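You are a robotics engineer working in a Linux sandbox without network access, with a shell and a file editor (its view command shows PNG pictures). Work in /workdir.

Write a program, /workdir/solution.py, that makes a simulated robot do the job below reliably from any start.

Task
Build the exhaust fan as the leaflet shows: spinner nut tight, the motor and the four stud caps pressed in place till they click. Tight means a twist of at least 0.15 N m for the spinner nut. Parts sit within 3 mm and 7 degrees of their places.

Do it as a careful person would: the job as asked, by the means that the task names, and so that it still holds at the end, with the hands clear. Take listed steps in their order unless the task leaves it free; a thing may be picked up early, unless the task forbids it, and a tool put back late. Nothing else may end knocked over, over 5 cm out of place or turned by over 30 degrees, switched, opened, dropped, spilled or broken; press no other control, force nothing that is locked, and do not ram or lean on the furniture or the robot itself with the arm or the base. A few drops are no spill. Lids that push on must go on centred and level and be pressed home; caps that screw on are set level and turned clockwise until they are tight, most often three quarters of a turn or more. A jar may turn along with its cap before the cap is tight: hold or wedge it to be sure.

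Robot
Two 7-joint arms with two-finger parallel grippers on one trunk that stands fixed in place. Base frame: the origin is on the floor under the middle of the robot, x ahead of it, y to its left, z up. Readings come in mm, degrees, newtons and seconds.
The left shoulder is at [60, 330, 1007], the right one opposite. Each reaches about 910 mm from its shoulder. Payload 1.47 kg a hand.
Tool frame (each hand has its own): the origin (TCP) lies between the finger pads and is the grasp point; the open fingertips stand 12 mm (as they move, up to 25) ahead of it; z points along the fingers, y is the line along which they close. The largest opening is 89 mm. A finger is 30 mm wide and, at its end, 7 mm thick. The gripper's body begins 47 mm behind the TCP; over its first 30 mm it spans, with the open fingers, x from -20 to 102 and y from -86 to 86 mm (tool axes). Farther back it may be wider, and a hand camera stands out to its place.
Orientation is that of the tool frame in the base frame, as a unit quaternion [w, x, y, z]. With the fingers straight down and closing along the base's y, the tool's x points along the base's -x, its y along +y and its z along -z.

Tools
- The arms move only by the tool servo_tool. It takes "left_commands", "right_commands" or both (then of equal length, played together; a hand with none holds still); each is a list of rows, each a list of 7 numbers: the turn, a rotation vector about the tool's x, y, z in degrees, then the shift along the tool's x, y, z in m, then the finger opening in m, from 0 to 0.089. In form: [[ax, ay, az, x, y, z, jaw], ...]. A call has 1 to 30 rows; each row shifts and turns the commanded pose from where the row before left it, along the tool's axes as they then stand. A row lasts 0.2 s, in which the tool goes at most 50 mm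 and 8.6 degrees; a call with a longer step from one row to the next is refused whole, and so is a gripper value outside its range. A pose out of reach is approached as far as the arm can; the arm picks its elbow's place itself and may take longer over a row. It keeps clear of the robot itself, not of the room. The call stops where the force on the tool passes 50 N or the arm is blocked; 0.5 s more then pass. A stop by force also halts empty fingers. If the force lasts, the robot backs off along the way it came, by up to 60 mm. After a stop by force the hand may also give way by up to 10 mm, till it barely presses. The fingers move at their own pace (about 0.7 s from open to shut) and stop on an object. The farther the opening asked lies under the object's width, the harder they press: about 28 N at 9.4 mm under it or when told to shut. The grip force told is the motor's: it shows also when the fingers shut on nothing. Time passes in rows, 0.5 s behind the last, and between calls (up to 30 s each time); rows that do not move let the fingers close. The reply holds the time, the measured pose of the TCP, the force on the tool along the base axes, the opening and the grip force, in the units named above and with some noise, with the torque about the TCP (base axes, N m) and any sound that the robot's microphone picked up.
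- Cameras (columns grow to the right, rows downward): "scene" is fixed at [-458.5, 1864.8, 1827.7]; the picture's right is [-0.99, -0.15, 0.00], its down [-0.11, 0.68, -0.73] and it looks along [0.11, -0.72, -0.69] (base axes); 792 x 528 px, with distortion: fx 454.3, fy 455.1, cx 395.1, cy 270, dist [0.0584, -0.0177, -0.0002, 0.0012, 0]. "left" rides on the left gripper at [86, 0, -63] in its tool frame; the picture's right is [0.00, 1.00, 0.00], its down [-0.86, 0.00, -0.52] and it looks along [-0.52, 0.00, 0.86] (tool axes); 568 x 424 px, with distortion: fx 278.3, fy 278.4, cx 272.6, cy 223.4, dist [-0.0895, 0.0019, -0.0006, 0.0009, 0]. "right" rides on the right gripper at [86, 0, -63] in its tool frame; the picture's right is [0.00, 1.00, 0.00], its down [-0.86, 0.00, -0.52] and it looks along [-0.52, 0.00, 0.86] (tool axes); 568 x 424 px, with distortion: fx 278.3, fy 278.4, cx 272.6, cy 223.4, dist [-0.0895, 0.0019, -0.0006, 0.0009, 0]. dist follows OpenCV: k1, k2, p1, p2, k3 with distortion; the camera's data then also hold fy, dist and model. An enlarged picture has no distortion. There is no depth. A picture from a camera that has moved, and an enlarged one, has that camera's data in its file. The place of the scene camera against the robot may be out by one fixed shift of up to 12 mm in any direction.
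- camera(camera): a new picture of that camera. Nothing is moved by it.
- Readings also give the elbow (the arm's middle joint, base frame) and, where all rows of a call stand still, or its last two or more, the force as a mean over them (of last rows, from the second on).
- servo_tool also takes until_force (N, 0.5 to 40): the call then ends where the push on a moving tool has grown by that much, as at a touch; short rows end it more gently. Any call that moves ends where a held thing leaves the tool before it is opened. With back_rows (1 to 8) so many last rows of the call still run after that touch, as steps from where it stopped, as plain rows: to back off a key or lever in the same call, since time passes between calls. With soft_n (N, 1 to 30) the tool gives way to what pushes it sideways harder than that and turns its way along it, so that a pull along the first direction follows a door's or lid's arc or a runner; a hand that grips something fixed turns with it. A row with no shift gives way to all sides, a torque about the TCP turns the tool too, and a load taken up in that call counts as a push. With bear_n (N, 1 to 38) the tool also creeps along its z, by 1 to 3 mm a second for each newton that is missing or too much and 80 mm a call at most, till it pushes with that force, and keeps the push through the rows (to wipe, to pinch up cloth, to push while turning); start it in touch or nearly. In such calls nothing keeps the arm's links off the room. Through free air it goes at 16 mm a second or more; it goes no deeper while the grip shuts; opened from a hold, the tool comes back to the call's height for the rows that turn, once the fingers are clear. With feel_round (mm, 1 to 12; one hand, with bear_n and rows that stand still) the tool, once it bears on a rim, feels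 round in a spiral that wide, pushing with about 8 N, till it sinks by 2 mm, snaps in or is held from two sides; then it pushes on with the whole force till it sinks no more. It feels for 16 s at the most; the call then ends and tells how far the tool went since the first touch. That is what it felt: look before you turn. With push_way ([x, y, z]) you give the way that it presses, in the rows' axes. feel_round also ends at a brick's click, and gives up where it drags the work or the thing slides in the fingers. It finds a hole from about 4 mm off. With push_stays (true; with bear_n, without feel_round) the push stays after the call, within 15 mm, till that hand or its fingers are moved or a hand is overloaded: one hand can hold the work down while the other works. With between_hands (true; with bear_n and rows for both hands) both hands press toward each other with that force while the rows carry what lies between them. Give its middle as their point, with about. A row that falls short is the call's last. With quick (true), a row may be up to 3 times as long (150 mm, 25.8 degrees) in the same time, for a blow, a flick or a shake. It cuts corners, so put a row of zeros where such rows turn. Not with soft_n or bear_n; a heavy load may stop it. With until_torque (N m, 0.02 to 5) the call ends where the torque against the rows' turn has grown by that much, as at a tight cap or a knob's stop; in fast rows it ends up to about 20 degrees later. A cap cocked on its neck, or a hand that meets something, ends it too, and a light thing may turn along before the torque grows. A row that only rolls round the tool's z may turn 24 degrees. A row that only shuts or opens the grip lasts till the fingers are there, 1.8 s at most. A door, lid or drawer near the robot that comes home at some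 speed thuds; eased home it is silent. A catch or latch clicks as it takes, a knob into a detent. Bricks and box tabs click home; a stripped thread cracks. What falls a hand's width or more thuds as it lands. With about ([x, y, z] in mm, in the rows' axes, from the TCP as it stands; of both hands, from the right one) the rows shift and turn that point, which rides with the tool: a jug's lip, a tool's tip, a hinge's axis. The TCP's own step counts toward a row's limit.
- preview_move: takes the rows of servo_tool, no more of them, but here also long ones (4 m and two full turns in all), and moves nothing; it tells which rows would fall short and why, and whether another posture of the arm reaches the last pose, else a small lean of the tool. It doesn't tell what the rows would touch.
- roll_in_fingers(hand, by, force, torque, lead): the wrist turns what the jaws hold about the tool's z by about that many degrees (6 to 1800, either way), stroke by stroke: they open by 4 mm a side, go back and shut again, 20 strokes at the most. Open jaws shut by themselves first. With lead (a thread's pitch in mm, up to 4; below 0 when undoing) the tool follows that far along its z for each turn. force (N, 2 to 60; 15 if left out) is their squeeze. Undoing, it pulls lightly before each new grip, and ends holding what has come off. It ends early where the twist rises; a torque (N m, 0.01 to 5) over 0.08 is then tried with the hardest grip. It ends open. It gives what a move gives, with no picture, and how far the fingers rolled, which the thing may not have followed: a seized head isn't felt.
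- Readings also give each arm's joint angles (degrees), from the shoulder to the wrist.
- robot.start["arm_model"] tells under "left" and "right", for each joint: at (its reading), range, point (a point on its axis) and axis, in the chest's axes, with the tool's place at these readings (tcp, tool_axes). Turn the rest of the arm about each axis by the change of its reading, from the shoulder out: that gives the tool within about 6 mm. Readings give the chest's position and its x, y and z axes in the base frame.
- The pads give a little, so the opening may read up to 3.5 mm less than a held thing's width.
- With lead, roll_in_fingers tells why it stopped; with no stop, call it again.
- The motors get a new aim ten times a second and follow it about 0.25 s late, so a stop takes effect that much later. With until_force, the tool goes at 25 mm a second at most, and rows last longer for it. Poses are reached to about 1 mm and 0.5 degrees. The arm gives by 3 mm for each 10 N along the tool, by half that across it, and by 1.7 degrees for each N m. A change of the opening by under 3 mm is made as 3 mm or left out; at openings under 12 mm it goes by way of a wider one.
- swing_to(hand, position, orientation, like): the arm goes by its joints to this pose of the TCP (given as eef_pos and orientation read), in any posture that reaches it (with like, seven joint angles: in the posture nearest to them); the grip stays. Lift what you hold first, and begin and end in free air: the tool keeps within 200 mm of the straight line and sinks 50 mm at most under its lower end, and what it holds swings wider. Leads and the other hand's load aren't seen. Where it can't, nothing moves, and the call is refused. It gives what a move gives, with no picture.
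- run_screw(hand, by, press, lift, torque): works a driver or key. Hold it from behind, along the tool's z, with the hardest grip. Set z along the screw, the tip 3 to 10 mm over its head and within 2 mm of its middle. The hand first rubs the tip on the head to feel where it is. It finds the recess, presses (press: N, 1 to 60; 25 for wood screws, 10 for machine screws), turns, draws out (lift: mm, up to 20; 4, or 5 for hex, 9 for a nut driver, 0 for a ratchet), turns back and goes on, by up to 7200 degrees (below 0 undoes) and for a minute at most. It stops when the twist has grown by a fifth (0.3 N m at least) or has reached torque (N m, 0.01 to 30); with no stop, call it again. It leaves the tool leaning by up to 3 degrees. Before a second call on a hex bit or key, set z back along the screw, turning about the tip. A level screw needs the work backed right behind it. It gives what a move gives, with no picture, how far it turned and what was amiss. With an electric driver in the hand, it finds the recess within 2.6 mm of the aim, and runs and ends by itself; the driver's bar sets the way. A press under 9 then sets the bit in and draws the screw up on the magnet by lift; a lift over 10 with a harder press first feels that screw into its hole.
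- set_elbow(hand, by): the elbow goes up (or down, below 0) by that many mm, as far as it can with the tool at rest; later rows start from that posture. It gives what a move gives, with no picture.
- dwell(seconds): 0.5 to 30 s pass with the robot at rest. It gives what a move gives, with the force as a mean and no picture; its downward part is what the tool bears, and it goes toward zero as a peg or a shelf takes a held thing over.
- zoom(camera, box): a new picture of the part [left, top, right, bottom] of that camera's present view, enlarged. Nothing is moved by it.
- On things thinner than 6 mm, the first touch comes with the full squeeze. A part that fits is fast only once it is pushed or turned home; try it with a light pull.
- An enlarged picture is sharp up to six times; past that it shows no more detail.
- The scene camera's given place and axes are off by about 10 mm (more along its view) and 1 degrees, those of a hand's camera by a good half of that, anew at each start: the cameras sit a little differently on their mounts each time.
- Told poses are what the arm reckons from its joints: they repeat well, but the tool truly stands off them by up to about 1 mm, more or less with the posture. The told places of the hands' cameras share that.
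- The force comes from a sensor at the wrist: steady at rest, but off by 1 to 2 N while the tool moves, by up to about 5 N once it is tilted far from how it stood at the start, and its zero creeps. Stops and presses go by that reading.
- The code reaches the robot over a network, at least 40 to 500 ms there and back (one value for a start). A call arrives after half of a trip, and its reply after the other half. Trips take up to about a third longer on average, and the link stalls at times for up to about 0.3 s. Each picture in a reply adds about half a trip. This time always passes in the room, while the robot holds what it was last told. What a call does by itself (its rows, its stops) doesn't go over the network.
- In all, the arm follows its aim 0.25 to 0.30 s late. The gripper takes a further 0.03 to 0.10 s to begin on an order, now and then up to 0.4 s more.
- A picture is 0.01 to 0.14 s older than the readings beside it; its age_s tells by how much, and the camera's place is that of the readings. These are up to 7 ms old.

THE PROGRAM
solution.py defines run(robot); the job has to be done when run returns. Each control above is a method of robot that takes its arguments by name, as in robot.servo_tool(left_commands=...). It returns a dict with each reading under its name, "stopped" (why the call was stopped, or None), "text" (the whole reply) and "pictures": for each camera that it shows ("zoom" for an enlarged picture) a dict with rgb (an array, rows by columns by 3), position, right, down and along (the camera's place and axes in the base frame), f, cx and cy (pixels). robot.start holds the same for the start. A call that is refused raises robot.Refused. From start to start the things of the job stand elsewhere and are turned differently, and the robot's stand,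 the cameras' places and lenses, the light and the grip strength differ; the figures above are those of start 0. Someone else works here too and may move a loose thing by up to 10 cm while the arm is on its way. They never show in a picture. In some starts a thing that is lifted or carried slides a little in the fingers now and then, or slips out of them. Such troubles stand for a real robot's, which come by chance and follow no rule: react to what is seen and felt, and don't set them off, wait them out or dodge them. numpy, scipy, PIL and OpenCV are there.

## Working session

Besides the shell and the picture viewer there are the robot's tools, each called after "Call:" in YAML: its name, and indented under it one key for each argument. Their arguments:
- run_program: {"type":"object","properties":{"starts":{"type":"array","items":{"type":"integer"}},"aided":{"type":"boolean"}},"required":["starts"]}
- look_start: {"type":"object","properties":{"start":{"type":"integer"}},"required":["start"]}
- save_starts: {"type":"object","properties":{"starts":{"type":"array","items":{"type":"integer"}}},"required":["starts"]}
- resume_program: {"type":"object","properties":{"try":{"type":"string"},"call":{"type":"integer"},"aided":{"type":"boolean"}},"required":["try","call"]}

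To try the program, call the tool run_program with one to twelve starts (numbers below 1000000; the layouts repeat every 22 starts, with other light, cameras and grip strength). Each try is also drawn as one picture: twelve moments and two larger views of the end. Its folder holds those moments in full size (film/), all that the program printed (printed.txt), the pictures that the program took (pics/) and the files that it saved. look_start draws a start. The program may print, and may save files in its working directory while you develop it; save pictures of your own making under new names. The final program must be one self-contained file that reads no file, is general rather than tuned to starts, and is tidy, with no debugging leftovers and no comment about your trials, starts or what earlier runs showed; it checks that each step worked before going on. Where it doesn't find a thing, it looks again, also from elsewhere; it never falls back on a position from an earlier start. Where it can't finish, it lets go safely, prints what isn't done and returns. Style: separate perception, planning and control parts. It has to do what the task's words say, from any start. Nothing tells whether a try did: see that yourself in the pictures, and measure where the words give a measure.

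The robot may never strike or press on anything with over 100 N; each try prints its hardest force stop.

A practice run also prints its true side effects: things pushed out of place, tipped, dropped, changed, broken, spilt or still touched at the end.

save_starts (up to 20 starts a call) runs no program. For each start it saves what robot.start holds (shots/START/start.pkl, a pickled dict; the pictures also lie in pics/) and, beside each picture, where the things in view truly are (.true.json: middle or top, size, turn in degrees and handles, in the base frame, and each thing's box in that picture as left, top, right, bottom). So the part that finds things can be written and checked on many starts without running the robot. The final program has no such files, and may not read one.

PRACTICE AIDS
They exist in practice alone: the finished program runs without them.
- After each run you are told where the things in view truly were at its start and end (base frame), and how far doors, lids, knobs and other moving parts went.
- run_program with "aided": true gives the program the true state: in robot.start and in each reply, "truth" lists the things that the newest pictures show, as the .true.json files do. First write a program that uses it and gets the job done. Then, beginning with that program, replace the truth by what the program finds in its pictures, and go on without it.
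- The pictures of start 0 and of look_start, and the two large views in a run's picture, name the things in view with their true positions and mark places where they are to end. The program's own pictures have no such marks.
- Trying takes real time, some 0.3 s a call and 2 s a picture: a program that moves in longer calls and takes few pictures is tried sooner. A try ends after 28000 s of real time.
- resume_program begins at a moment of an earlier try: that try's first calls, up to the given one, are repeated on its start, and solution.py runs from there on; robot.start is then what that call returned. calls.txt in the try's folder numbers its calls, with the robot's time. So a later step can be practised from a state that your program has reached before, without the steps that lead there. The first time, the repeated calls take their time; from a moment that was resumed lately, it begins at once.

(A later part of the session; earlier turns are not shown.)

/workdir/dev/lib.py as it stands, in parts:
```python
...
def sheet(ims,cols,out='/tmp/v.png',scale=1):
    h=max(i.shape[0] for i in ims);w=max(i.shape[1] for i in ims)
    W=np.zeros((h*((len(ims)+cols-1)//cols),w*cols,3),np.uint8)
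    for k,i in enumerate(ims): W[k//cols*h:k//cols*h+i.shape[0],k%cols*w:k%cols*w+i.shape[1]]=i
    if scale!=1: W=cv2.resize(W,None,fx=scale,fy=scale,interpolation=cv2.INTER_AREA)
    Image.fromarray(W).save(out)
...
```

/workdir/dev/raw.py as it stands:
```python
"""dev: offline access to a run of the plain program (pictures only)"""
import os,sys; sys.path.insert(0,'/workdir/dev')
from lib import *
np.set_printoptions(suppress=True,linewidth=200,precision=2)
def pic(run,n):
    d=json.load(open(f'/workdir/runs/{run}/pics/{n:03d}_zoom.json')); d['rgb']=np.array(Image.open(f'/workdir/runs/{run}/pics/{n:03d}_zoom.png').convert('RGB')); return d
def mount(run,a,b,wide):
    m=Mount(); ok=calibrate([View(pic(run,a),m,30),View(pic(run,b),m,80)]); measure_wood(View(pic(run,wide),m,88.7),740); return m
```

```bash
cd /workdir; cat src/35_scene.py src/40_survey.py
```

```text
# ======================================================================================
# Perception: what is known of the scene, and close looks at it
# ======================================================================================

CLEAR_FIT, GOOD_FIT, FAIR_FIT = 0.65, 0.5, 0.35
SPINNING = (HUB, GUARD)     # parts that can turn about their axis in the fingers, where that shows
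USUAL_TABLE = 740.0         # where the first look expects the table's top, which is then measured


class Setback(Exception):
    """Something is not as expected; the job takes stock and goes on from what it then sees."""


class Chart:
    """Where bare table and trays were seen."""

    STEP = 4.0
    TRAY_FLOOR, TRAY_RIM = 4.0, 14.0
    CELLS = np.stack(np.meshgrid(np.arange(360, 960, STEP), np.arange(-640, 780, STEP), indexing="ij"), axis=-1)

    def __init__(self):
        self.bare, self.blue = np.zeros((2, *self.CELLS.shape[:2]), np.uint8)
        self.trays = []

    def add(self, view, table):
        clear = cv2.dilate(view.cover(view.fingers), np.ones((9, 9))) == 0
        for seen, colour, z in ((self.bare, WOOD, table), (self.blue, BLUE, table + 10)):
            pixels = view.project(np.insert(self.CELLS.reshape(-1, 2), 2, z, axis=1))
            found = view.sample(view.shows(colour) & clear, pixels) & view.inside(pixels)
            seen |= cv2.medianBlur(np.uint8(found).reshape(seen.shape), 3)
        count, labels = cv2.connectedComponents(self.blue)
        patches = [self.CELLS[labels == label] for label in range(1, count)]
        self.trays = [cv2.boxPoints(cv2.minAreaRect(np.float32(patch))) for patch in patches if len(patch) > 700]

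    def rims(self, table):
        outlines = [tray - inset * unit(tray - tray.mean(axis=0)) for tray in self.trays for inset in (2, 6, 10)]
        sides = [np.linspace(a, b, 110) for line in outlines for a, b in zip(line, np.roll(line, 1, axis=0))]
        return np.insert(np.vstack([np.zeros((0, 2)), *sides]), 2, table + self.TRAY_RIM, axis=1)

    def floor_at(self, point):
        spot = float(point[0]), float(point[1])
        return self.TRAY_FLOOR * any(cv2.pointPolygonTest(tray, spot, False) > 0 for tray in self.trays)

    def top(self):
        """Points (x, y) all over the table's top."""
        return self.CELLS[cv2.morphologyEx(self.bare | self.blue, cv2.MORPH_OPEN, np.ones((11, 11))) > 0]

    def table_pixels(self, view, table):
        """The pixels of a view that lie within the outline of the table's top."""
        mask, pixels = np.zeros(view.size[::-1], np.uint8), view.project(np.insert(self.top(), 2, table, axis=1))
        return cv2.fillConvexPoly(mask, cv2.convexHull(np.int32(pixels)), 1) if len(pixels) else mask

    def free_spots(self):
        """Rows of x, y and the radius of bare table around them."""
        room = cv2.distanceTransform(np.pad(self.bare, 1), cv2.DIST_L2, 5)[1:-1, 1:-1] * self.STEP
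        return np.c_[self.CELLS[room > 0], room[room > 0]]


class Part:
    """A part that lies loose or, once it has a socket, rides on its host; `local` is its pose there."""

    def __init__(self, kind, place):
        self.kind, self.shape = kind, kind.shape
        self.host = self.socket = None
        self.local = place
        self.checked = False        # seen in its place
        self.fast = False           # clicked or tight
        self.efforts = 0            # how often it was pressed or turned
        self.faulty = False         # given up on

    @property
    def pose(self):
        return self.local if self.host is None else self.host.pose @ self.local

    @property
    def position(self):
        return self.pose[:3, 3]

    @property
    def corners(self):
        return carry(self.pose, self.shape.corners)

    @property
    def middle(self):
        return carry(self.pose, self.shape.cloud.mean(axis=0))

    def come_loose(self, place):
        self.host, self.socket, self.local = None, None, place
        self.checked = self.fast = self.faulty = False
        self.efforts = 0


class Scene:
    def __init__(self):
        self.parts = []
        self.table = USUAL_TABLE
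        self.chart = Chart()
        self.misses = []            # tool poses at which a grasp has failed

    @property
    def frame(self):
        return self.first(FRAME)

    def first(self, kind):
        return next((part for part in self.parts if part.kind is kind), None)

    def occupant(self, socket):
        return next((part for part in self.parts if part.socket is socket), None)

    def loose(self, kind):
        return [part for part in self.parts if part.kind is kind and part.socket is None]

    def fitted(self, kind):
        return [part for part in self.parts if part.kind is kind and part.socket]

    def missing(self):
        """The kinds of which not all parts are known."""
        needed = [socket.kind for socket in SOCKETS]
        return [kind for kind in dict.fromkeys(needed)
                if sum(part.kind is kind for part in self.parts) < needed.count(kind)]

    def knows(self, point, kinds):
        """Whether a loose part of one of the kinds is known to lie at a point."""
        return any(flat_distance(point, part.middle) < 12 for kind in kinds for part in self.loose(kind))

    def in_ring(self, part):
        return flat_distance(part.position, self.frame.position) < RING_RADIUS + 15

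    def misses_at(self, tool):
        """How often a grasp has failed near a tool pose."""
        return sum(np.linalg.norm(tool[:3, 3] - miss[:3, 3]) < 8 and np.trace(tool[:3, :3].T @ miss[:3, :3]) > 2.95
                   for miss in self.misses)

    def forget_loose(self):
        self.parts = [part for part in self.parts if part.kind is FRAME or part.socket]
        self.chart = Chart()

    def note(self, part, body, least=GOOD_FIT):
        """Takes over where a part was seen. The fan moves as a whole, and only the hub turns in it."""
        if body.support < least:
            raise Setback(f"the {part.kind.name} is not seen where it should be")
        if part.host is None and part.kind is not FRAME:
            part.local = body.pose
            return
        if part.kind in (FRAME, HUB):
            part.local = part.local @ pose(yaw=yaw_of(body.pose) - yaw_of(part.pose))
        self.frame.local = shifted(self.frame.local, (body.pose[:3, 3] - part.position) * [1, 1, part.kind is FRAME])
        self.table = self.frame.position[2]

    def others(self, *left_out):
        return [part for part in self.parts if part not in left_out]

    def surfaces(self, *left_out):
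        clouds = [carry(part.pose, part.shape.cloud) for part in self.others(*left_out)]
        return np.vstack([np.zeros((0, 3)), *clouds])

    def obstacles(self, *left_out):
        return np.vstack([self.chart.rims(self.table), self.surfaces(*left_out)])

    def floor_at(self, point):
        return self.table + self.chart.floor_at(point)

    def landing(self, view, pixel, height):
        """Where a point seen at a pixel lies if it is `height` over whatever is under it."""
        surfaces = self.surfaces()
        for z in np.arange(self.table + 90, self.table - 1, -2.0):
            point = view.on_level(pixel, z + height)
            ground = nearby(surfaces, point, 4)[:, 2].max(initial=self.floor_at(point))
            if z <= ground + 1:
                break
        return view.on_level(pixel, ground + height if z > ground - 3 else z + height)


def sight_frame(hand, frame, hiding):
    body = Body(frame.shape, frame.pose, (8, 8, 3, 0.3, 0.3, 5))
    return register(hand.look(body.corners, 10), body, 8, variations((-4, -2, 0, 2, 4)), hiding)


def sight_loose(hand, part, hiding, radius):
    """Fits a part that lies within `radius` of its known pose."""
    body = Body(part.shape, part.pose, (radius, radius, 3, 1.5, 1.5, 8))
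    view = hand.look(body.corners, 0.7 * radius)
    turns = (-6, -3, 0, 3, 6) if part.kind.symmetry else (0,)
    body = register(view, body, radius, variations(turns, (-5, -2.5, 0, 2.5, 5)), hiding)
    return body if body.support > CLEAR_FIT else best_lean(view, body, 3, hiding)


def sight_closely(hand, part, hiding):
    """Fits a part that was just measured; a weak fit gives way to a clearly better one at another height."""
    view = hand.look(part.corners, 4)
    body = register(view, Body(part.shape, part.pose, (1.5, 1.5, 0.5, 1, 1, 2)), 2, hiding=hiding)
    if body.support > CLEAR_FIT:
        return body
    other = Body(part.shape, part.pose, (4, 4, 3, 1.5, 1.5, 4))
    other = register(view, other, 3, variations(lifts=(-2.5, 0, 2.5)), hiding)
    return other if other.support > body.support + 0.1 else body


def sight_held(hand, part, hold):
    """Fits the part in the fingers, where it may have slid down, tipped and turned."""
    corners = carry(hand.pose @ inverse(hold), part.shape.corners)
    view = hand.look(np.vstack([corners, corners - UP * 8]), 3)
    place = view.tool @ inverse(hold)
    body = Body(part.shape, place, (1.0, 0.5, 4, 1.5, 4, 4 if part.kind in SPINNING else 1.5), heading_of(view.tool))
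    body = register(view, body, 3, variations(lifts=(-10, -7.5, -5, -2.5, 0), pitches=(-6, 0, 6), axis=hold[:3, 1]))
    return register(view, body, 1, variations(np.arange(-15, 16, 1.5))) if part.kind in SPINNING else body


def follow_vanes(view, scene):
    """Turns the hub's known pose to where its vanes show."""
    hub, vanes = scene.first(HUB), scene.fitted(VANE)
    clear = view.cover([*scene.loose(VANE), *scene.loose(NUT), *view.fingers]) == 0
    points = np.vstack([carry(vane.local, VANE.shape.cloud) for vane in vanes])
    orange, turns, shares = view.shows(ORANGE), np.arange(-36, 36, 0.5), []
    for turn in turns:
        pixels = view.project(carry(hub.pose @ pose(yaw=turn), points))
        seen = view.inside(pixels) & view.sample(clear, pixels)
        shares.append(view.sample(orange, pixels)[seen].sum() / (seen.sum() + 5))
    hub.local = hub.local @ pose(yaw=turns[np.convolve(shares, np.hanning(13), "same").argmax()])


def fit_host(view, host, scene):
    """Fits a part of the fan that takes another; the hub may have turned and tipped on its shaft."""
    tip, twist, turns = 0.3, 1.5, (0,)
    if host.kind is HUB:
        tip, twist, turns = 1.5, 10, range(-32, 37, 4)
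        if scene.fitted(VANE):
            follow_vanes(view, scene)
            twist, turns = (6, range(-8, 9, 4)) if len(scene.fitted(VANE)) < 5 else (0.1, (0,))
    body = Body(host.shape, host.pose, (3, 3, 0.7, tip, tip, twist))
    return register(view, body, 5, variations(turns, (-1.5, 0, 1.5)), scene.others(host))


def fit_seated(view, part, hiding):
    """Fits a part that is somewhere on its way into its socket."""
    body = Body(part.shape, part.pose, (1, 1, 6, 4, 4, 5))
    lifts, droops = np.arange(0, part.socket.entry, 2.5), (0, 5) if part.kind is VANE else (0,)
    return register(view, body, 2, variations(lifts=lifts, pitches=droops), hiding)


# ======================================================================================
# Perception: finding things from above
# ======================================================================================

FACING = -90.0              # of a part's alike sides, the one nearest to this yaw counts as its front
SURE_STANDING, SURE_TUMBLED, LIKELY = 0.67, 0.75, 0.58     # merits
FARTHEST = 880.0            # how far from a shoulder things are looked for
MOST_RIDDLES = 6            # that are worked out for each missing kind at a time


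@dataclass
class Riddle:
    """A close look at a patch that may be a part of some kinds, and how well a standing one fits there."""

    view: View
    point: np.ndarray
    kinds: list
    merit: float


def in_reach(points):
    away = [np.hypot(*np.moveaxis(points[..., :2] - shoulder[:2], -1, 0)) for shoulder in SHOULDERS.values()]
    return np.min(away, axis=0) < FARTHEST


def measure_wood(view, table):
    """Sets the camera's colour cast from the commonest warmth, which is the table's."""
    pixels = np.moveaxis(np.indices(view.size[::-1])[::-1], 0, -1)
    counts, edges = np.histogram(view.warmth[in_reach(view.on_level(pixels, table))], np.arange(-0.5, 1.5, 0.02))
    view.mount.wood_warmth = edges[np.convolve(counts, np.ones(5), "same").argmax()] + 0.01


def facing(kind, place, yaw=FACING):
    if lean_of(place) > 45:
        return place
    return min((place @ turn for turn in kind.alike), key=lambda p: abs(wrap(yaw_of(p) - yaw)))


def search_frame(view, table):
    """The best fit of the frame anywhere in a wide view."""
    middle = view.on_level(view.centre, table)
    guesses = [Body(FRAME.shape, pose(middle + UP * lift, yaw), (200, 200, 10, 0.5, 0.5, 10))
               for yaw in range(0, 90, 5) for lift in (-10, 0, 10)]
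    return best_matches(view, guesses, 220, tries=4)[0]


def emblem(kind):
    """What shows of a part in its colour."""
    return KNOB if kind is GUARD else kind.shape


def may_be(kind, area):
    """Whether a patch of an area (mm2) can be a part of a kind."""
    size = np.prod(np.ptp(emblem(kind).corners[:, :2], axis=0))
    return size / 5 < area < size * 2 + 400


def unexplained(view, colour, scene, radius):
    """Areas and places of the patches of a colour, near the view's middle, that no known part accounts for."""
    middle = view.on_level(view.centre, scene.table)
    scale = view.scale_at(middle)
    known = [Body(emblem(part.kind), part.pose) if part.socket else part
             for part in scene.others(scene.frame) if part.kind.colour is colour or not part.socket]
    disc = cv2.getStructuringElement(cv2.MORPH_ELLIPSE, (2 * int(3.5 * scale) + 1,) * 2)
    mask = np.uint8(view.shows(colour)) & ~cv2.dilate(view.cover([*known, *view.fingers]), disc)
    mask &= scene.chart.table_pixels(view, scene.table)
    brightness, patches = view.image.mean(axis=2), []
    for layer in (mask, mask & (brightness < 0.8 * np.median(brightness)))[:1 + (colour is GREY)]:
        _, _, stats, pixels = cv2.connectedComponentsWithStats(cv2.morphologyEx(layer, cv2.MORPH_OPEN, disc))
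        for area, point in zip(stats[1:, 4] / scale ** 2, view.on_level(pixels[1:], scene.table + 15)):
            if not any(flat_distance(point, other) < 4 and size < 2 * area for size, other in patches):
                patches.append((area, point))
    return [(area, point) for area, point in sorted(patches, key=lambda patch: -patch[0])
            if flat_distance(point, middle) < radius and in_reach(point)]


def fit_turn(view, kind, place):
    """Fits a part near a pose, at any turn about its axis: first in coarse turns, then in fine ones."""
    middle = pose(emblem(kind).cloud.mean(axis=0))
    radius, step = 6 + np.ptp(emblem(kind).corners[:, 0]) / 5, 2.0 if kind is GUARD else 12.0
    turns = np.arange(0, kind.symmetry or 1, step)
    for _ in range(2 if kind.symmetry else 1):
        guesses = [Body(kind.shape, place @ middle @ pose(yaw=turn) @ inverse(middle), (15, 15, 3, 3, 3, 15))
                   for turn in turns]
        body = best_matches(view, guesses, radius, tries=2, reaches=WIDE_REACHES)[0]
        turns = yaw_of(inverse(place) @ body.pose) + np.linspace(-0.75, 0.75, 13) * step
    return body


def fit_upright(view, kind, pixel, scene):
    """The fit of a standing part around a pixel, or of a slightly leaning one where that is clearly better."""
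    middle = emblem(kind).cloud.mean(axis=0)
    body = fit_turn(view, kind, pose(scene.landing(view, pixel, middle[2]) - middle))
    return [body if kind is CAP or body.support < FAIR_FIT else best_lean(view, body, 10)]


def fit_tumbled(view, kind, pixel, scene):
    """The best fits of a part around a pixel, out of all the ways it may lie."""
    ground, guesses = scene.landing(view, pixel, 8)[2] - 8, []
    sway = 0.1 if kind is CAP else 15
    for lean in kind.leans:
        headings = np.linspace(0, 360, max(1, round(24 * np.sin(np.radians(lean)))), endpoint=False)
        for heading, turn in product(headings, range(0, kind.symmetry or 1, 15)):
            lying = pose(axes=rotation(direction(heading) * lean)) @ pose(yaw=turn)
            lying = lying @ pose(-emblem(kind).cloud.mean(axis=0))
            middle = view.on_level(pixel, ground - carry(lying, kind.shape.corners)[:, 2].min())
            guesses.append(Body(emblem(kind), shifted(lying, middle), (15, 15, 8, sway, sway, 15)))
    size = np.ptp(emblem(kind).corners[:, 0])
    bodies = best_matches(view, guesses, 6 + size / 3, (), 20, (20, *WIDE_REACHES), max(0.5, size / 60))
    return [fit_turn(view, kind, body.pose) for body in bodies[:3]] if kind is GUARD else bodies


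def colour_share(view, kind, body):
    """How much of a body's pixels have its colour, leaving out glare."""
    cover = cv2.erode(view.cover([Body(emblem(kind), body.pose)]), np.ones((5, 5))) > 0
    cover &= (view.cover(view.fingers) == 0) & (view.image.max(axis=2) < 240)
    return (view.shows(kind.colour) & cover).sum() / max(cover.sum(), 50)


def shows_bore(view, place):
    """Whether the end of a cap that is taken for its top has a hole."""
    hole, ring = (view.sample(view.image, view.project(carry(place, circle(radius, CAP.height)))).mean()
                  for radius in (1.2, 4.8))
    return hole < 0.6 * ring


def identify(view, pixel, kinds, scene, fit):
    """The merit and the part that fit best around a pixel; a part that would have to float or sink counts less."""
    supports, answers = cKDTree(scene.surfaces()), []
    for kind in kinds:
        for body in fit(view, kind, pixel, scene):
            points = carry(body.pose, kind.shape.cloud)
            over_floor = points[:, 2].min() - scene.floor_at(points.mean(axis=0))
            gap = min(over_floor, supports.query(points)[0].min())
            colour = min(1.0, colour_share(view, kind, body) / (0.7 if kind is CAP else 0.85))
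            edges = (body.support + Outline(view, body, rough=True).support()) / 2
            sight = view.sight(pixel)
            place = shifted(body.pose, sight / sight[2] * max(0.0, -over_floor))
            answers.append((edges * colour ** 2 / (1 + (gap / 10) ** 2), kind, place))
    merit, kind, place = max(answers, key=lambda answer: answer[0])
    if kind is CAP and not 45 < lean_of(place) < 135:
        other_end = place @ pose(UP * CAP.height, axes=rotation([180, 0, 0]))
        upright, inverted = sorted((place, other_end), key=lean_of)
        place = inverted if shows_bore(view, upright) else upright
    return merit, Part(kind, facing(kind, place))


def solve_riddles(riddles, scene):
    """The merits and the missing parts that, fallen anyhow, may explain the looks at no standing part."""
    answers = []
    for kind in scene.missing():
        looks = [riddle for riddle in riddles if kind in riddle.kinds and not scene.knows(riddle.point, riddle.kinds)]
        for riddle in sorted(looks, key=lambda look: -look.merit)[:MOST_RIDDLES]:
            answers.append(identify(riddle.view, riddle.view.project(riddle.point), [kind], scene, fit_tumbled))
    return answers


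def adopt(answers, scene, least):
    """Takes the best answers of at least some merit for the missing parts."""
    for merit, part in sorted(answers, key=lambda answer: -answer[0]):
        alike = [kind for kind in {socket.kind for socket in SOCKETS} if kind.colour is part.kind.colour]
        fitted = any(np.linalg.norm(part.middle - other.middle) < 10 for other in scene.fitted(part.kind))
        if merit > least and part.kind in scene.missing() and not fitted and not scene.knows(part.middle, alike):
            scene.parts.append(part)
```

```bash
cd /workdir; cat dev/lib.py; ls runs/040_start39620/pics | wc -l; ls runs/040_start39620/pics | head -8; grep -n zoom runs/040_start39620/calls.txt | awk '{print NR": "$0}' | cut -c1-150 | sed -n 75,140p
```

```text
"""dev: loads the src pieces into one namespace, with recording and drawing helpers"""
import glob,pickle,sys,os,time,json
from PIL import Image
SRC=''.join(open(f).read() for f in sorted(glob.glob('/workdir/src/*.py')))
open('/tmp/built_%d.py'%os.getuid(),'w').write(SRC)
exec(compile(SRC,'/tmp/built_%d.py'%os.getuid(),'exec'))
def overlay(view,bodies,hiding=(),k=2,label=None):
    im=cv2.resize(view.rgb,None,fx=k,fy=k,interpolation=cv2.INTER_CUBIC).copy()
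    for b in bodies:
        o=Outline(view,b,[x for x in (*bodies,*hiding) if x is not b])
        if len(o.index)==0: continue
        off,cl=o.match(2.5)
        for p,a,c in zip(o.pixels,off,cl):
            col=(0,255,0) if abs(a)<1.5 and c>.4 else (255,0,255)
            cv2.circle(im,(int(((p[0]+.5)*k-.5)*16),int(((p[1]+.5)*k-.5)*16)),9*k,col,-1,cv2.LINE_AA,4)
    if label: cv2.putText(im,label,(4,14*k),0,.45*k,(255,255,0),k)
    return im
def sheet(ims,cols,out='/tmp/v.png',scale=1):
    h=max(i.shape[0] for i in ims);w=max(i.shape[1] for i in ims)
    W=np.zeros((h*((len(ims)+cols-1)//cols),w*cols,3),np.uint8)
    for k,i in enumerate(ims): W[k//cols*h:k//cols*h+i.shape[0],k%cols*w:k%cols*w+i.shape[1]]=i
    if scale!=1: W=cv2.resize(W,None,fx=scale,fy=scale,interpolation=cv2.INTER_AREA)
    Image.fromarray(W).save(out)
class Recorder:
    def __init__(s,robot):
        s._r=robot; s.start=robot.start; s.Refused=robot.Refused; s.log=[('start',{},dict(robot.start))]
    def __getattr__(s,name):
        f=getattr(s._r,name)
        def call(**kw):
            r=f(**kw); s.log.append((name,kw,dict(r))); return r
        return call
    def save(s): pickle.dump(s.log,open('rec.pkl','wb'))
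def fmt(T): return f'{T[:3,3].round(2).tolist()} rv{rotation_vector(T).round(1).tolist()}'
def show(h,tag=''):
    r=h.reply; s=h.side
    extra=[l for l in r['text'].split('\n') if not (l.startswith(('left_','right_','clock','chest','left j','right j')))]
    print(f'{tag:10s}',r['clock'],s[0],h.position.round(1).tolist(),'h%.1f'%heading_of(h.pose),'t%.1f'%(180-lean_of(h.pose)),'F',r[s+'_wrist_force'],'M',r[s+'_moment'],'gap',h.gap,r[s+'_grip_force'],' | '.join(dict.fromkeys(extra))[:330])
632
000_left.json
000_left.png
000_right.json
000_right.png
000_scene.json
000_scene.png
006_zoom.json
006_zoom.png
75: 282:282 400.9 s zoom
76: 284:284 403.4 s zoom
77: 290:290 413.6 s zoom
78: 291:291 413.9 s zoom
79: 301:301 427.3 s zoom
80: 305:305 436.2 s zoom
81: 307:307 439.3 s zoom
82: 313:313 449.1 s zoom
83: 321:321 462.0 s zoom
84: 323:323 463.7 s zoom
85: 329:329 472.3 s zoom
86: 330:330 472.6 s zoom
87: 343:343 488.2 s zoom
88: 347:347 494.4 s zoom
89: 349:349 496.0 s zoom
90: 355:355 505.2 s zoom
91: 363:363 517.6 s zoom
92: 365:365 519.2 s zoom
93: 370:370 526.9 s zoom
94: 371:371 527.2 s zoom
95: 380:380 537.7 s zoom
96: 395:395 712.7 s zoom
97: 397:397 715.6 s zoom
98: 399:399 717.6 s zoom
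99: 405:405 727.3 s zoom
100: 406:406 728.4 s zoom
101: 416:416 740.1 s zoom
102: 420:420 746.4 s zoom
103: 422:422 748.0 s zoom
104: 428:428 759.2 s zoom
105: 429:429 759.5 s zoom
106: 439:439 770.7 s zoom
107: 450:450 786.8 s zoom
108: 454:454 792.4 s zoom
109: 456:456 794.0 s zoom
110: 462:462 803.0 s zoom
111: 463:463 803.3 s zoom
112: 473:473 814.6 s zoom
113: 484:484 830.0 s zoom
114: 488:488 836.8 s zoom
115: 490:490 839.2 s zoom
116: 496:496 848.5 s zoom
117: 497:497 848.8 s zoom
118: 508:508 860.2 s zoom
119: 512:512 866.7 s zoom
120: 513:513 868.8 s zoom
121: 514:514 870.0 s zoom
122: 516:516 872.5 s zoom
123: 518:518 873.6 s zoom
124: 519:519 873.8 s zoom
125: 520:520 874.1 s zoom
126: 521:521 874.4 s zoom
127: 522:522 874.6 s zoom
128: 524:524 876.4 s zoom
129: 525:525 876.5 s zoom
130: 526:526 876.8 s zoom
131: 527:527 877.1 s zoom
132: 531:531 880.9 s zoom
133: 533:533 882.0 s zoom
134: 535:535 883.7 s zoom
135: 536:536 883.9 s zoom
136: 537:537 884.1 s zoom
137: 538:538 884.4 s zoom
138: 542:542 896.5 s zoom
139: 544:544 898.9 s zoom
140: 550:550 908.5 s zoom
```

```bash
cd /workdir; sed -n 480,512p runs/040_start39620/calls.txt | cut -c1-160; cd dev; cat > t_.py <<'E'
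from raw import *
run='040_start39620'
ims=[]
for n in (484,488,490,496,497,508):
    d=pic(run,n); im=d['rgb'].copy(); im=cv2.resize(im,(568,int(568*im.shape[0]/im.shape[1]))); cv2.putText(im,str(n),(5,20),0,.7,(255,0,0),2); ims.append(im)
    print(n,d['position'],d['along'],d['rgb'].shape,d['f'])
sheet(ims,3)
E
python t_.py
```

```text
480 826.9 s servo_tool
481 828.0 s servo_tool
482 828.8 s servo_tool
483 829.9 s servo_tool
484 830.0 s zoom
485 832.6 s servo_tool
486 835.5 s servo_tool
487 836.7 s servo_tool
488 836.8 s zoom
489 839.1 s servo_tool
490 839.2 s zoom
491 840.8 s servo_tool
492 841.9 s servo_tool
493 844.3 s servo_tool
494 846.9 s servo_tool
495 848.4 s servo_tool
496 848.5 s zoom
497 848.8 s zoom
498 849.9 s servo_tool
499 851.0 s servo_tool
500 852.0 s servo_tool
501 853.3 s servo_tool
502 854.2 s servo_tool
503 855.2 s servo_tool
504 856.3 s servo_tool
505 857.4 s servo_tool
506 859.1 s servo_tool
507 860.1 s servo_tool
508 860.2 s zoom
509 861.7 s servo_tool
510 864.5 s servo_tool
511 866.6 s servo_tool
512 866.7 s zoomTraceback (most recent call last):
  File "/workdir/dev/t_.py", line 5, in <module>
    d=pic(run,n); im=d['rgb'].copy(); im=cv2.resize(im,(568,int(568*im.shape[0]/im.shape[1]))); cv2.putText(im,str(n),(5,20),0,.7,(255,0,0),2); ims.append(im)
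  File "/workdir/dev/raw.py", line 6, in pic
    d=json.load(open(f'/workdir/runs/{run}/pics/{n:03d}_zoom.json')); d['rgb']=np.array(Image.open(f'/workdir/runs/{run}/pics/{n:03d}_zoom.png').convert('RGB')); return d
                ~~~~^^^^^^^^^^^^^^^^^^^^^^^^^^^^^^^^^^^^^^^^^^^^^^^
FileNotFoundError: [Errno 2] No such file or directory: '/workdir/runs/040_start39620/pics/484_zoom.json'
```

View /tmp/v.png

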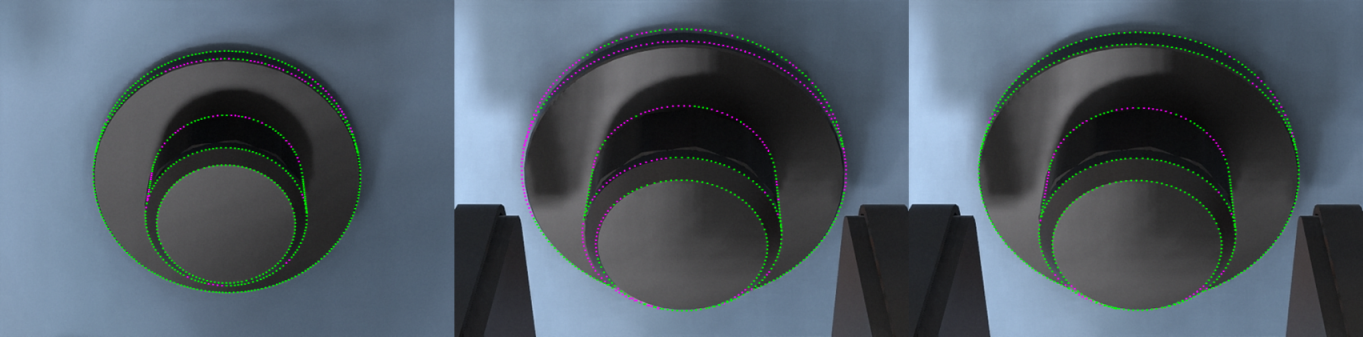

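```bash
cd /workdir; ls runs/040_start39620/pics | grep png | tr '\n' ' ' | sed 's/_zoom.png//g' | cut -c1-1500; cat runs/040_start39620/pics/006_zoom.json
```

```text
000_left.png 000_right.png 000_scene.png 006 009 015 019 021 022 025 027 028 029 031 032 033 034 035 038 039 040 045 047 048 049 050 051 052 053 055 056 057 060 063 066 075 085 087 095 096 1001 1002 1012 1013 1022 1023 1032 1033 1042 1043 1052 1059 1060 1061 1063 1065 1066 1068 1069 1071 1075 1077 1079 1083 1085 108 1091 1092 1101 1102 1111 1112 1121 1122 1131 1132 1142 1143 1152 1153 1162 1163 1172 1179 1180 1181 1183 1185 1186 1187 1188 1189 1191 1195 1197 1199 1203 1205 1211 1212 121 1222 1223 1232 1233 1242 1243 1252 1253 1262 1263 126 1272 1273 1282 1283 128 1292 136 145 147 153 154 162 163 175 179 181 188 189 200 205 207 214 224 226 232 233 244 249 251 257 266 268 275 276 287 299 303 305 312 323 325 331 332 343 347 349 356 364 366 373 374 387 392 394 400 409 411 416 417 426 445 447 449 455 456 466 471 473 479 480 490 502 506 508 514 515 525 537 541 543 549 550 561 565 566 567 569 572 573 574 575 576 578 579 580 581 585 587 589 590 591 592 596 598 604 605 614 615 625 626 635 636 645 646 655 656 666 667 676 677 686 694 695 696 698 700 701 702 703 704 705 707 711 713 715 720 722 728 729 738 739 748 749 758 759 768 769 779 780 789 790 799 800 809 819 820 822 824 826 827 828 829 831 835 837 839 843 845 851 852 861 862 871 872 881 883 892 893 902 903 912 913 922 923 932 940 941 942 945 947 948 949 951 955 957 959 963 965 971 972 981 982 991 992 
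{"position": [717.9, 355.9, 1048.0], "right": [0.0021, -1.0, 0.0065], "down": [-0.9812, -0.0008, 0.1928], "along": [-0.1928, -0.0067, -0.9812], "f": 567.8, "cx": 283.7, "cy": 4.8, "age_s": 0.017}
```

```bash
cd /workdir/dev; cat > t_.py <<'E'
from raw import *
run='040_start39620'
nums=sorted(int(os.path.basename(f).split('_')[0]) for f in glob.glob(f'/workdir/runs/{run}/pics/*_zoom.png'))
ims=[]
for n in nums[112:118]:
    d=pic(run,n); im=d['rgb'].copy(); im=cv2.resize(im,(568,int(568*im.shape[0]/im.shape[1]))); cv2.putText(im,str(n),(5,20),0,.7,(255,0,0),2); ims.append(im)
    print(n,d['position'],d['along'],d['rgb'].shape,d['f'])
sheet(ims,3)
E
python t_.py
```

```text
537 [827.5, 134.3, 929.5] [-0.3518, 0.0842, -0.9323] (421, 568, 3) 552.8
541 [693.3, 363.4, 898.0] [-0.5176, -0.035, -0.8548] (421, 568, 3) 1515.3
543 [692.7, 363.9, 854.0] [-0.5158, -0.0431, -0.8556] (421, 568, 3) 1153.3
549 [688.1, 103.5, 894.1] [-0.4473, 0.2371, -0.8624] (421, 568, 3) 1033.2
550 [688.1, 103.5, 894.3] [-0.4471, 0.2371, -0.8625] (421, 568, 3) 676.4
561 [697.2, 115.9, 914.6] [-0.4893, 0.1637, -0.8566] (421, 568, 3) 691.8
```

View /tmp/v.png

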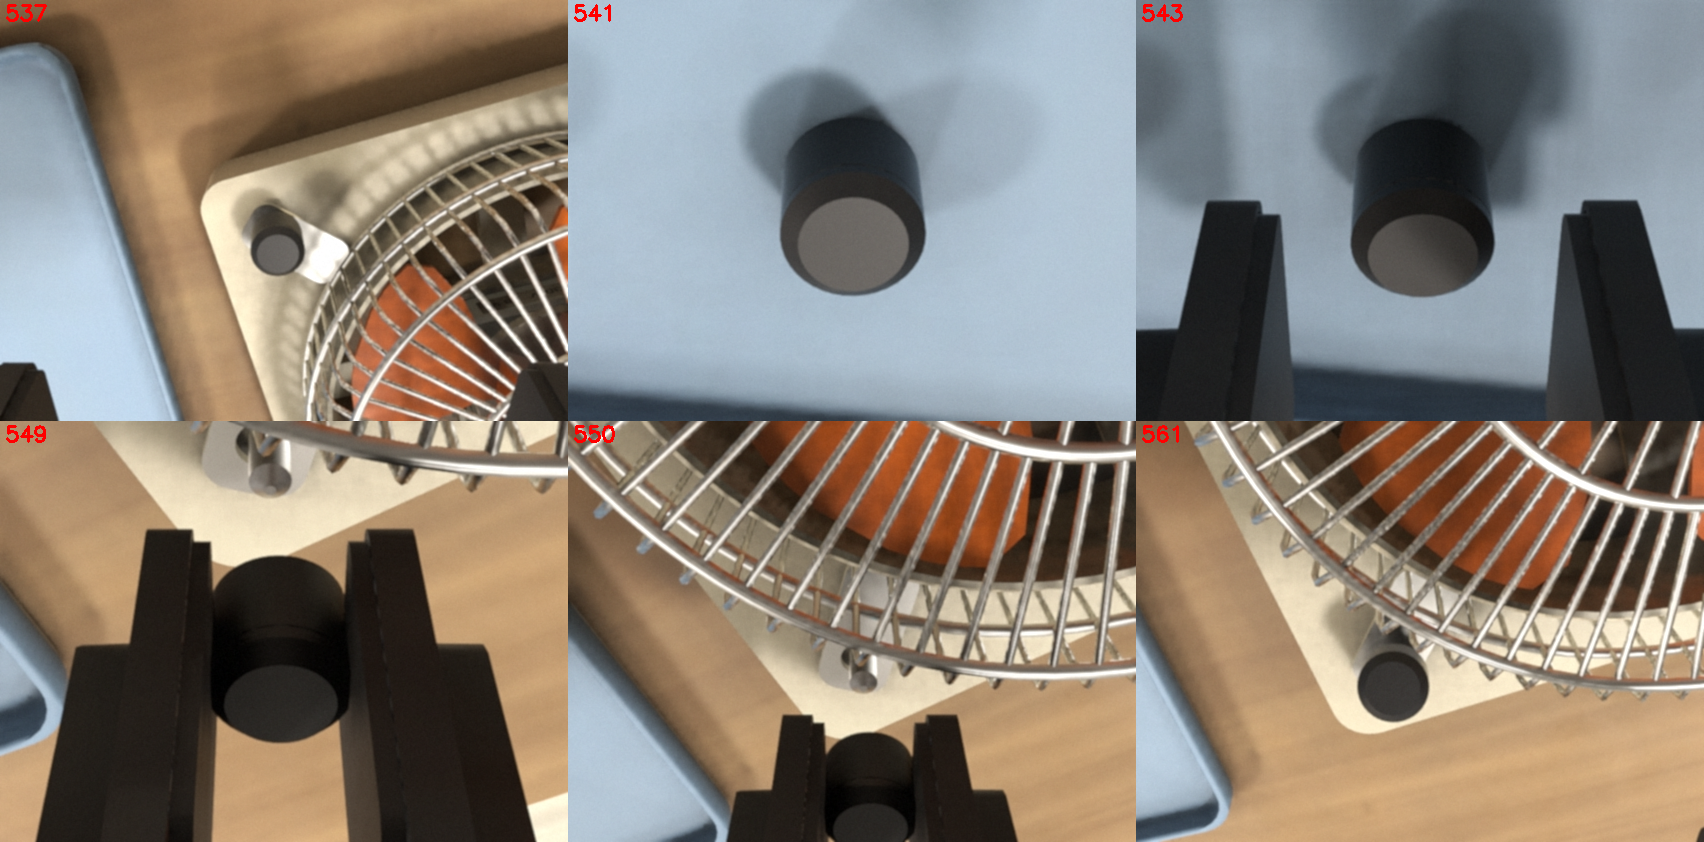

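```bash
cd /workdir; cat src/30_fit.py
```

```text
# ======================================================================================
# Perception: fitting shapes to pictures
# ======================================================================================

EDGE_FLOOR = 3.0
TRUSTED_POINTS = 60
SWELL = 0.06
FINE_REACHES, WIDE_REACHES = (8, 5, 3, 2.5), (14, 10, 7, 5, 3, 2.5)
MOUNT_SLACK = np.array([8, 8, 8, 0.7, 0.7, 0.7])


class View:
    """An undistorted picture of a hand camera."""

    BINS = 8

    def __init__(self, picture, mount, gap):
        self.rgb = picture["rgb"]
        self.f = picture["f"]
        self.centre = np.array([picture["cx"], picture["cy"]])
        axes = Rotation.from_matrix(np.c_[picture["right"], picture["down"], picture["along"]])
        self.told = pose(picture["position"], axes=axes.as_matrix())
        self.mount = mount
        self.tool = self.told @ inverse(CAMERA_IN_TOOL)
        self.fingers = [Body(FINGER, self.tool @ pose(yaw=side) @ pose([0, gap / 2, tip_reach(gap)]))
                        for side in (0, 180)]
        self.size = np.array(self.rgb.shape[1::-1])
        self.image = cv2.GaussianBlur(np.float32(self.rgb), (0, 0), 0.8)
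        self._maps = {}

    @property
    def camera(self):
        return self.told @ self.mount.error

    def project(self, points):
        local = carry(inverse(self.camera), points)
        return self.f * local[..., :2] / np.maximum(local[..., 2:], 1.0) + self.centre

    def sight(self, pixels):
        slopes = (np.asarray(pixels, float) - self.centre) / self.f
        return np.concatenate([slopes, np.ones(slopes.shape[:-1] + (1,))], axis=-1) @ self.camera[:3, :3].T

    def on_level(self, pixels, z):
        """Where the sight lines through pixels meet the level z."""
        eye, sight = self.camera[:3, 3], self.sight(pixels)
        return eye + sight * (z - eye[2]) / np.minimum(sight[..., 2:], -1e-3)

    def scale_at(self, point):
        """Pixels per millimetre at a point."""
        return self.f / max(carry(inverse(self.camera), point)[2], 1.0)

    def inside(self, pixels, margin=3):
        return np.all((pixels >= margin) & (pixels <= self.size - 1 - margin), axis=-1)

    def may_hide(self, body, points):
        corners = body.corners
        near, far = self.project(corners), self.project(points)
        apart = (near.min(axis=0) > far.max(axis=0)).any() or (near.max(axis=0) < far.min(axis=0)).any()
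        return not apart and corners[:, 2].max() > points[:, 2].min()

    def cover(self, bodies):
        """The pixels that bodies take up."""
        mask = np.zeros(self.size[::-1], np.uint8)
        for body in bodies:
            corners = self.project(carry(body.pose, body.shape.triangles))
            for triangle in np.int32(np.clip(corners, -4000, 4000) * 8):
                cv2.fillConvexPoly(mask, triangle, 1, shift=3)
        return mask

    @cached_property
    def warmth(self):
        """The log of red over blue, which shadows hardly change."""
        return np.log((self.image[..., 0] + 4) / (self.image[..., 2] + 4))

    def shows(self, colour):
        """The pixels of a colour, given as a range of warmth against the table's."""
        low, high = np.add(colour, self.mount.wood_warmth)
        return (self.warmth > low) & (self.warmth < high)

    def sample(self, image, pixels):
        u, v = np.clip(np.round(pixels), 0, self.size - 1).astype(int).T
        return image[v, u]

    def edge_maps(self, shrink):
        """How clearly an edge runs through each pixel, for each direction of its normal."""
        if shrink not in self._maps:
            image = cv2.resize(self.image, None, fx=1 / shrink, fy=1 / shrink, interpolation=cv2.INTER_AREA)
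            dx, dy = (cv2.Sobel(image, cv2.CV_32F, *order, scale=1 / 8) for order in ((1, 0), (0, 1)))
            xx, xy, yy = (dx * dx).mean(axis=2), (dx * dy).mean(axis=2), (dy * dy).mean(axis=2)
            strength = np.sqrt(xx + yy)
            floor = max(1.5, 3.0 * float(np.median(strength)))
            clear = strength ** 2 / (strength ** 2 + floor ** 2)
            maps = []
            for angle in np.arange(self.BINS) * 2 * np.pi / self.BINS:
                along = ((xx - yy) * np.cos(angle) + 2 * xy * np.sin(angle)) / (xx + yy + 1e-6)
                agree = clear * np.clip(along, 0, 1) ** 2
                maps.append(cv2.GaussianBlur(np.float32(agree), (0, 0), 0.7))
            self._maps[shrink] = np.array(maps)
        return self._maps[shrink]

    def profiles(self, pixels, normals, reach):
        """The colour change along each normal, at half-pixel steps out to `reach`; it counts more in the dark."""
        steps = np.arange(-reach - 0.5, reach + 0.6, 0.5)
        tangents = normals @ [[0, 1], [-1, 0]]
        lines = 0
        for side in (-1.5, 0.0, 1.5):
            at = np.float32((pixels + side * tangents)[:, None] + normals[:, None] * steps[:, None])
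            lines = lines + cv2.remap(self.image, at[..., 0], at[..., 1], cv2.INTER_LINEAR,
                                      borderMode=cv2.BORDER_REPLICATE) / 3
        gain = np.sqrt(150 / np.clip(lines.mean(axis=(1, 2)) + 10, 30, 150))
        return steps[1:-1], np.sqrt(((lines[:, 2:] - lines[:, :-2]) ** 2).mean(axis=2)) * gain[:, None]


class Mount:
    """How a camera truly sits on its hand, against the place that the robot tells, and its colour cast."""

    def __init__(self):
        self.error = np.eye(4)
        self.wood_warmth = None


class Body:
    """A shape at a pose. `slack` is how far it may be from there: three shifts, then three turns.

    The slack's axes are those of the base, turned about the vertical by `heading`.
    """

    def __init__(self, shape, place, slack=None, heading=0.0):
        self.shape, self.pose, self.prior = shape, place, place
        self.support = 0.0
        self.stiffness = None
        if slack is not None:
            axes = np.kron(np.eye(2), rotation(UP * heading))
            self.stiffness = axes @ np.diag(np.power(slack, -2.0)) @ axes.T

    @property
    def corners(self):
        return carry(self.pose, self.shape.corners)


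class Outline:
    """The edge points of a body that show in a view; of a dark body, a rough outline holds only the silhouette."""

    def __init__(self, view, body, others=(), rough=False):
        self.view, self.body = view, body
        place, eye = body.pose, view.camera[:3, 3]
        index = body.shape.shown(carry(inverse(place), eye))
        points = carry(place, body.shape.points[index])
        keep = view.inside(view.project(points))
        index, points = index[keep], points[keep]
        for other in {id(b): b for b in (body, *others, *view.fingers)}.values():
            if len(points) and view.may_hide(other, points):
                back = inverse(other.pose)
                keep = ~other.shape.hides(carry(back, eye), carry(back, points))
                index, points = index[keep], points[keep]
        self.index = index
        self.update()
        if rough and body.shape.dark and len(index):
            cover = view.cover([body])
            sides = [view.sample(cover, self.pixels + reach * self.normals) for reach in (-2.5, 2.5)]
            self.index = index[sides[0] != sides[1]]
            self.update()

    def update(self):
        place, shape = self.body.pose, self.body.shape
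        self.points = carry(place, shape.points[self.index])
        self.pixels = self.view.project(self.points)
        run = self.view.project(self.points + 0.1 * shape.tangents[self.index] @ place[:3, :3].T) - self.pixels
        self.normals = unit(run) @ [[0, 1], [-1, 0]]

    def match(self, reach):
        """Offsets along the normals to the nearest clear edges of the picture, with weights."""
        steps, change = self.view.profiles(self.pixels, self.normals, reach)
        middle = change[:, 1:-1]
        peaks = (middle >= change[:, :-2]) & (middle > change[:, 2:])
        clear = middle ** 2 / (middle ** 2 + EDGE_FLOOR ** 2)
        merit = peaks * clear * middle ** 0.25 * np.exp(-2 * (steps[1:-1] / reach) ** 2)
        best, rows = merit.argmax(axis=1), np.arange(len(merit))
        low, top, high = (change[rows, best + k] for k in range(3))
        fine = 0.25 * (high - low) / np.maximum(2 * top - low - high, 1e-6)
        return steps[best + 1] + np.clip(fine, -0.3, 0.3), (clear * peaks)[rows, best]

    def support(self):
        """The share of the points that lie on clear edges."""
        if not len(self.index):
            return 0.0
        offsets, clear = self.match(FINE_REACHES[-1])
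        return (clear * (np.abs(offsets) < 1.5)).sum() / max(len(clear), 20)

    def pull(self):
        """How far each point's pixel goes along its normal for a shift of the point in space."""
        camera = self.view.camera
        local = carry(inverse(camera), self.points)
        slope = np.c_[self.normals, -(self.normals * local[:, :2]).sum(axis=1) / local[:, 2]]
        return (slope * self.view.f / local[:, 2:]) @ camera[:3, :3].T

    def swell(self):
        """How far each pixel goes along its normal when blur and glare make the body look larger."""
        outward = unit(self.pixels - self.pixels.mean(axis=0))
        return (outward * self.normals).sum(axis=1) * SWELL * self.view.scale_at(self.points.mean(axis=0))


def nudged(place, step):
    return pose(place[:3, 3] + step[:3], axes=rotation(step[3:]) @ place[:3, :3])


def departure(place, start):
    return np.r_[place[:3, 3] - start[:3, 3], rotation_vector(place[:3, :3] @ start[:3, :3].T)]


def refine(sights, reaches=FINE_REACHES, mount=None):
    """Moves the bodies with slack (and the camera's mount) till their edges lie on those of the pictures.

    `sights` holds (view, bodies to fit, bodies that may hide them).
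    """
    bodies = list({id(b): b for _, fitted, _ in sights for b in fitted}.values())
    free = [b for b in bodies if b.stiffness is not None]
    column = {id(b): 6 * i for i, b in enumerate(free)}
    stiffness = block_diag(*[b.stiffness for b in free], *([np.diag(MOUNT_SLACK ** -2.0)] if mount else []))
    for reach in reaches:
        outlines = [Outline(view, body, [b for b in (*fitted, *hiding) if b is not body], rough=reach > 3)
                    for view, fitted, hiding in sights for body in fitted]
        outlines = [o for o in outlines if len(o.index) > 5]
        for _ in range(3):
            off = [departure(b.pose, b.prior) for b in free]
            off = np.concatenate(off + ([departure(mount.error, np.eye(4))] if mount else []))
            normal, target = stiffness.copy(), -stiffness @ off
            tally = {id(b): np.zeros(2) for b in bodies}
            for outline in outlines:
                outline.update()
                view, body = outline.view, outline.body
                offsets, clear = outline.match(reach)
                tally[id(body)] += (clear * (np.abs(offsets) < 1.5)).sum(), len(clear)
                weights = clear / (1 + (offsets / (0.3 * reach)) ** 2) ** 2
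                weights *= min(1.0, TRUSTED_POINTS / len(weights))
                pull, rows = outline.pull(), np.zeros((len(offsets), len(off)))
                if id(body) in column:
                    arm, at = outline.points - body.pose[:3, 3], column[id(body)]
                    rows[:, at:at + 6] = np.c_[pull, np.radians(np.cross(arm, pull))]
                if mount:
                    arm, axes = outline.points - view.camera[:3, 3], view.told[:3, :3]
                    rows[:, -6:] = -np.c_[pull @ axes, np.radians(np.cross(arm, pull) @ axes)]
                swell = outline.swell()
                shared = rows.T @ (weights * swell) / (weights @ swell ** 2 + 1)
                normal += rows.T @ (rows * weights[:, None]) - np.outer(shared, rows.T @ (weights * swell))
                target += rows.T @ (weights * offsets) - shared * (weights * swell @ offsets)
            step = np.linalg.solve(normal, target)
            for body in free:
                body.pose = nudged(body.pose, step[column[id(body)]:][:6])
            if mount:
                mount.error = nudged(mount.error, step[-6:])
    for body in bodies:
        found, total = tally[id(body)]
        body.support = found / max(total, 20)


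def best_shift(outlines, radius, shrink):
    """The shift in the picture, within `radius` pixels, that puts outlines on the most edges."""
    span = int(np.ceil(radius / shrink))
    padded = np.pad(outlines[0].view.edge_maps(shrink), ((0, 0), (span, span + 1), (span, span + 1)))
    pixels, normals = np.vstack([o.pixels for o in outlines]), np.vstack([o.normals for o in outlines])
    every = max(1, len(pixels) // 300)
    cells = np.round((pixels[::every] + 0.5) / shrink - 0.5).astype(int)
    bins = np.round(np.arctan2(normals[::every, 1], normals[::every, 0]) / np.pi * View.BINS).astype(int)
    score = np.zeros((2 * span + 1,) * 2, np.float32)
    for (u, v), k in zip(cells, bins % View.BINS):
        score += padded[k, v:v + 2 * span + 1, u:u + 2 * span + 1]
    grid = np.arange(-span, span + 1)
    score *= grid[:, None] ** 2 + grid ** 2 <= span ** 2
    v, u = np.unravel_index(score.argmax(), score.shape)
    return score[v, u] / max(len(cells), 20), np.array([u - span, v - span]) * float(shrink)


def slid(view, place, middle, shift):
    """A pose slid along the level so that its point `middle` moves by `shift` in the picture."""
    return shifted(place, view.on_level(view.project(middle) + shift, middle[2]) - middle)


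def best_matches(view, bodies, radius, hiding=(), tries=3, reaches=FINE_REACHES, grain=0.5):
    """Slides each body up to `radius` onto the picture's edges, in steps of `grain`, and refines the most promising.

    Gives those, the best first.
    """
    for body in bodies:
        centre = body.corners.mean(axis=0)
        scale = view.scale_at(centre)
        outline = Outline(view, body, hiding, rough=True)
        if len(outline.index) > 15:
            shrink = int(np.clip(round(scale * grain), 1, 8 * grain))
            body.support, shift = best_shift([outline], radius * scale, shrink)
            body.pose = slid(view, body.pose, centre, shift)
    promising = sorted(bodies, key=lambda body: -body.support)[:tries]
    for body in promising:
        refine([(view, [body], hiding)], reaches)
    return sorted(promising, key=lambda body: -body.support)


def register(view, body, radius, variants=(np.eye(4),), hiding=()):
    """Fits a body that may lie up to `radius` from its pose, starting from each variant of that pose."""
    centre = body.shape.corners.mean(axis=0)
    guesses = [copy(body) for _ in variants]
    for guess, variant in zip(guesses, variants):
        guess.pose = body.pose @ pose(centre) @ variant @ pose(-centre)
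    return best_matches(view, guesses, radius, hiding, tries=5)[0]


def variations(turns=(0,), lifts=(0,), pitches=(0,), axis=(0, 1, 0)):
    return [pose(UP * lift, axes=rotation(np.multiply(axis, pitch)) @ rotation(UP * turn))
            for turn in turns for lift in lifts for pitch in pitches]


def best_lean(view, body, step, hiding=()):
    """A fit, or one that leans about `step` away from it where that is clearly better."""
    leans = [pose(axes=rotation(direction(heading) * step)) for heading in range(0, 360, 45)]
    other = register(view, Body(body.shape, body.pose, (15, 15, 8, 15, 15, 15)), 6, leans, hiding)
    return other if other.support > body.support + 0.1 else body


def calibrate(views):
    """Finds the camera's mount from pictures of the fingers; tells whether they then fit."""
    view, mount = views[0], views[0].mount
    guesses = []
    for depth in np.arange(-27, 28, 3):
        mount.error = pose(UP * depth)
        scale = view.scale_at(carry(view.tool, UP * 10))
        score, shift = best_shift([Outline(view, finger, rough=True) for finger in view.fingers], 20 * scale, 2)
        guesses.append((score, pose([*(-shift / scale), depth])))
    results = []
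    for _, mount.error in sorted(guesses, key=lambda guess: -guess[0])[:4]:
        refine([(v, v.fingers, []) for v in views], WIDE_REACHES, mount)
        results.append((np.mean([finger.support for v in views for finger in v.fingers]), mount.error))
    support, mount.error = max(results, key=lambda result: result[0])
    return support > 0.5
```

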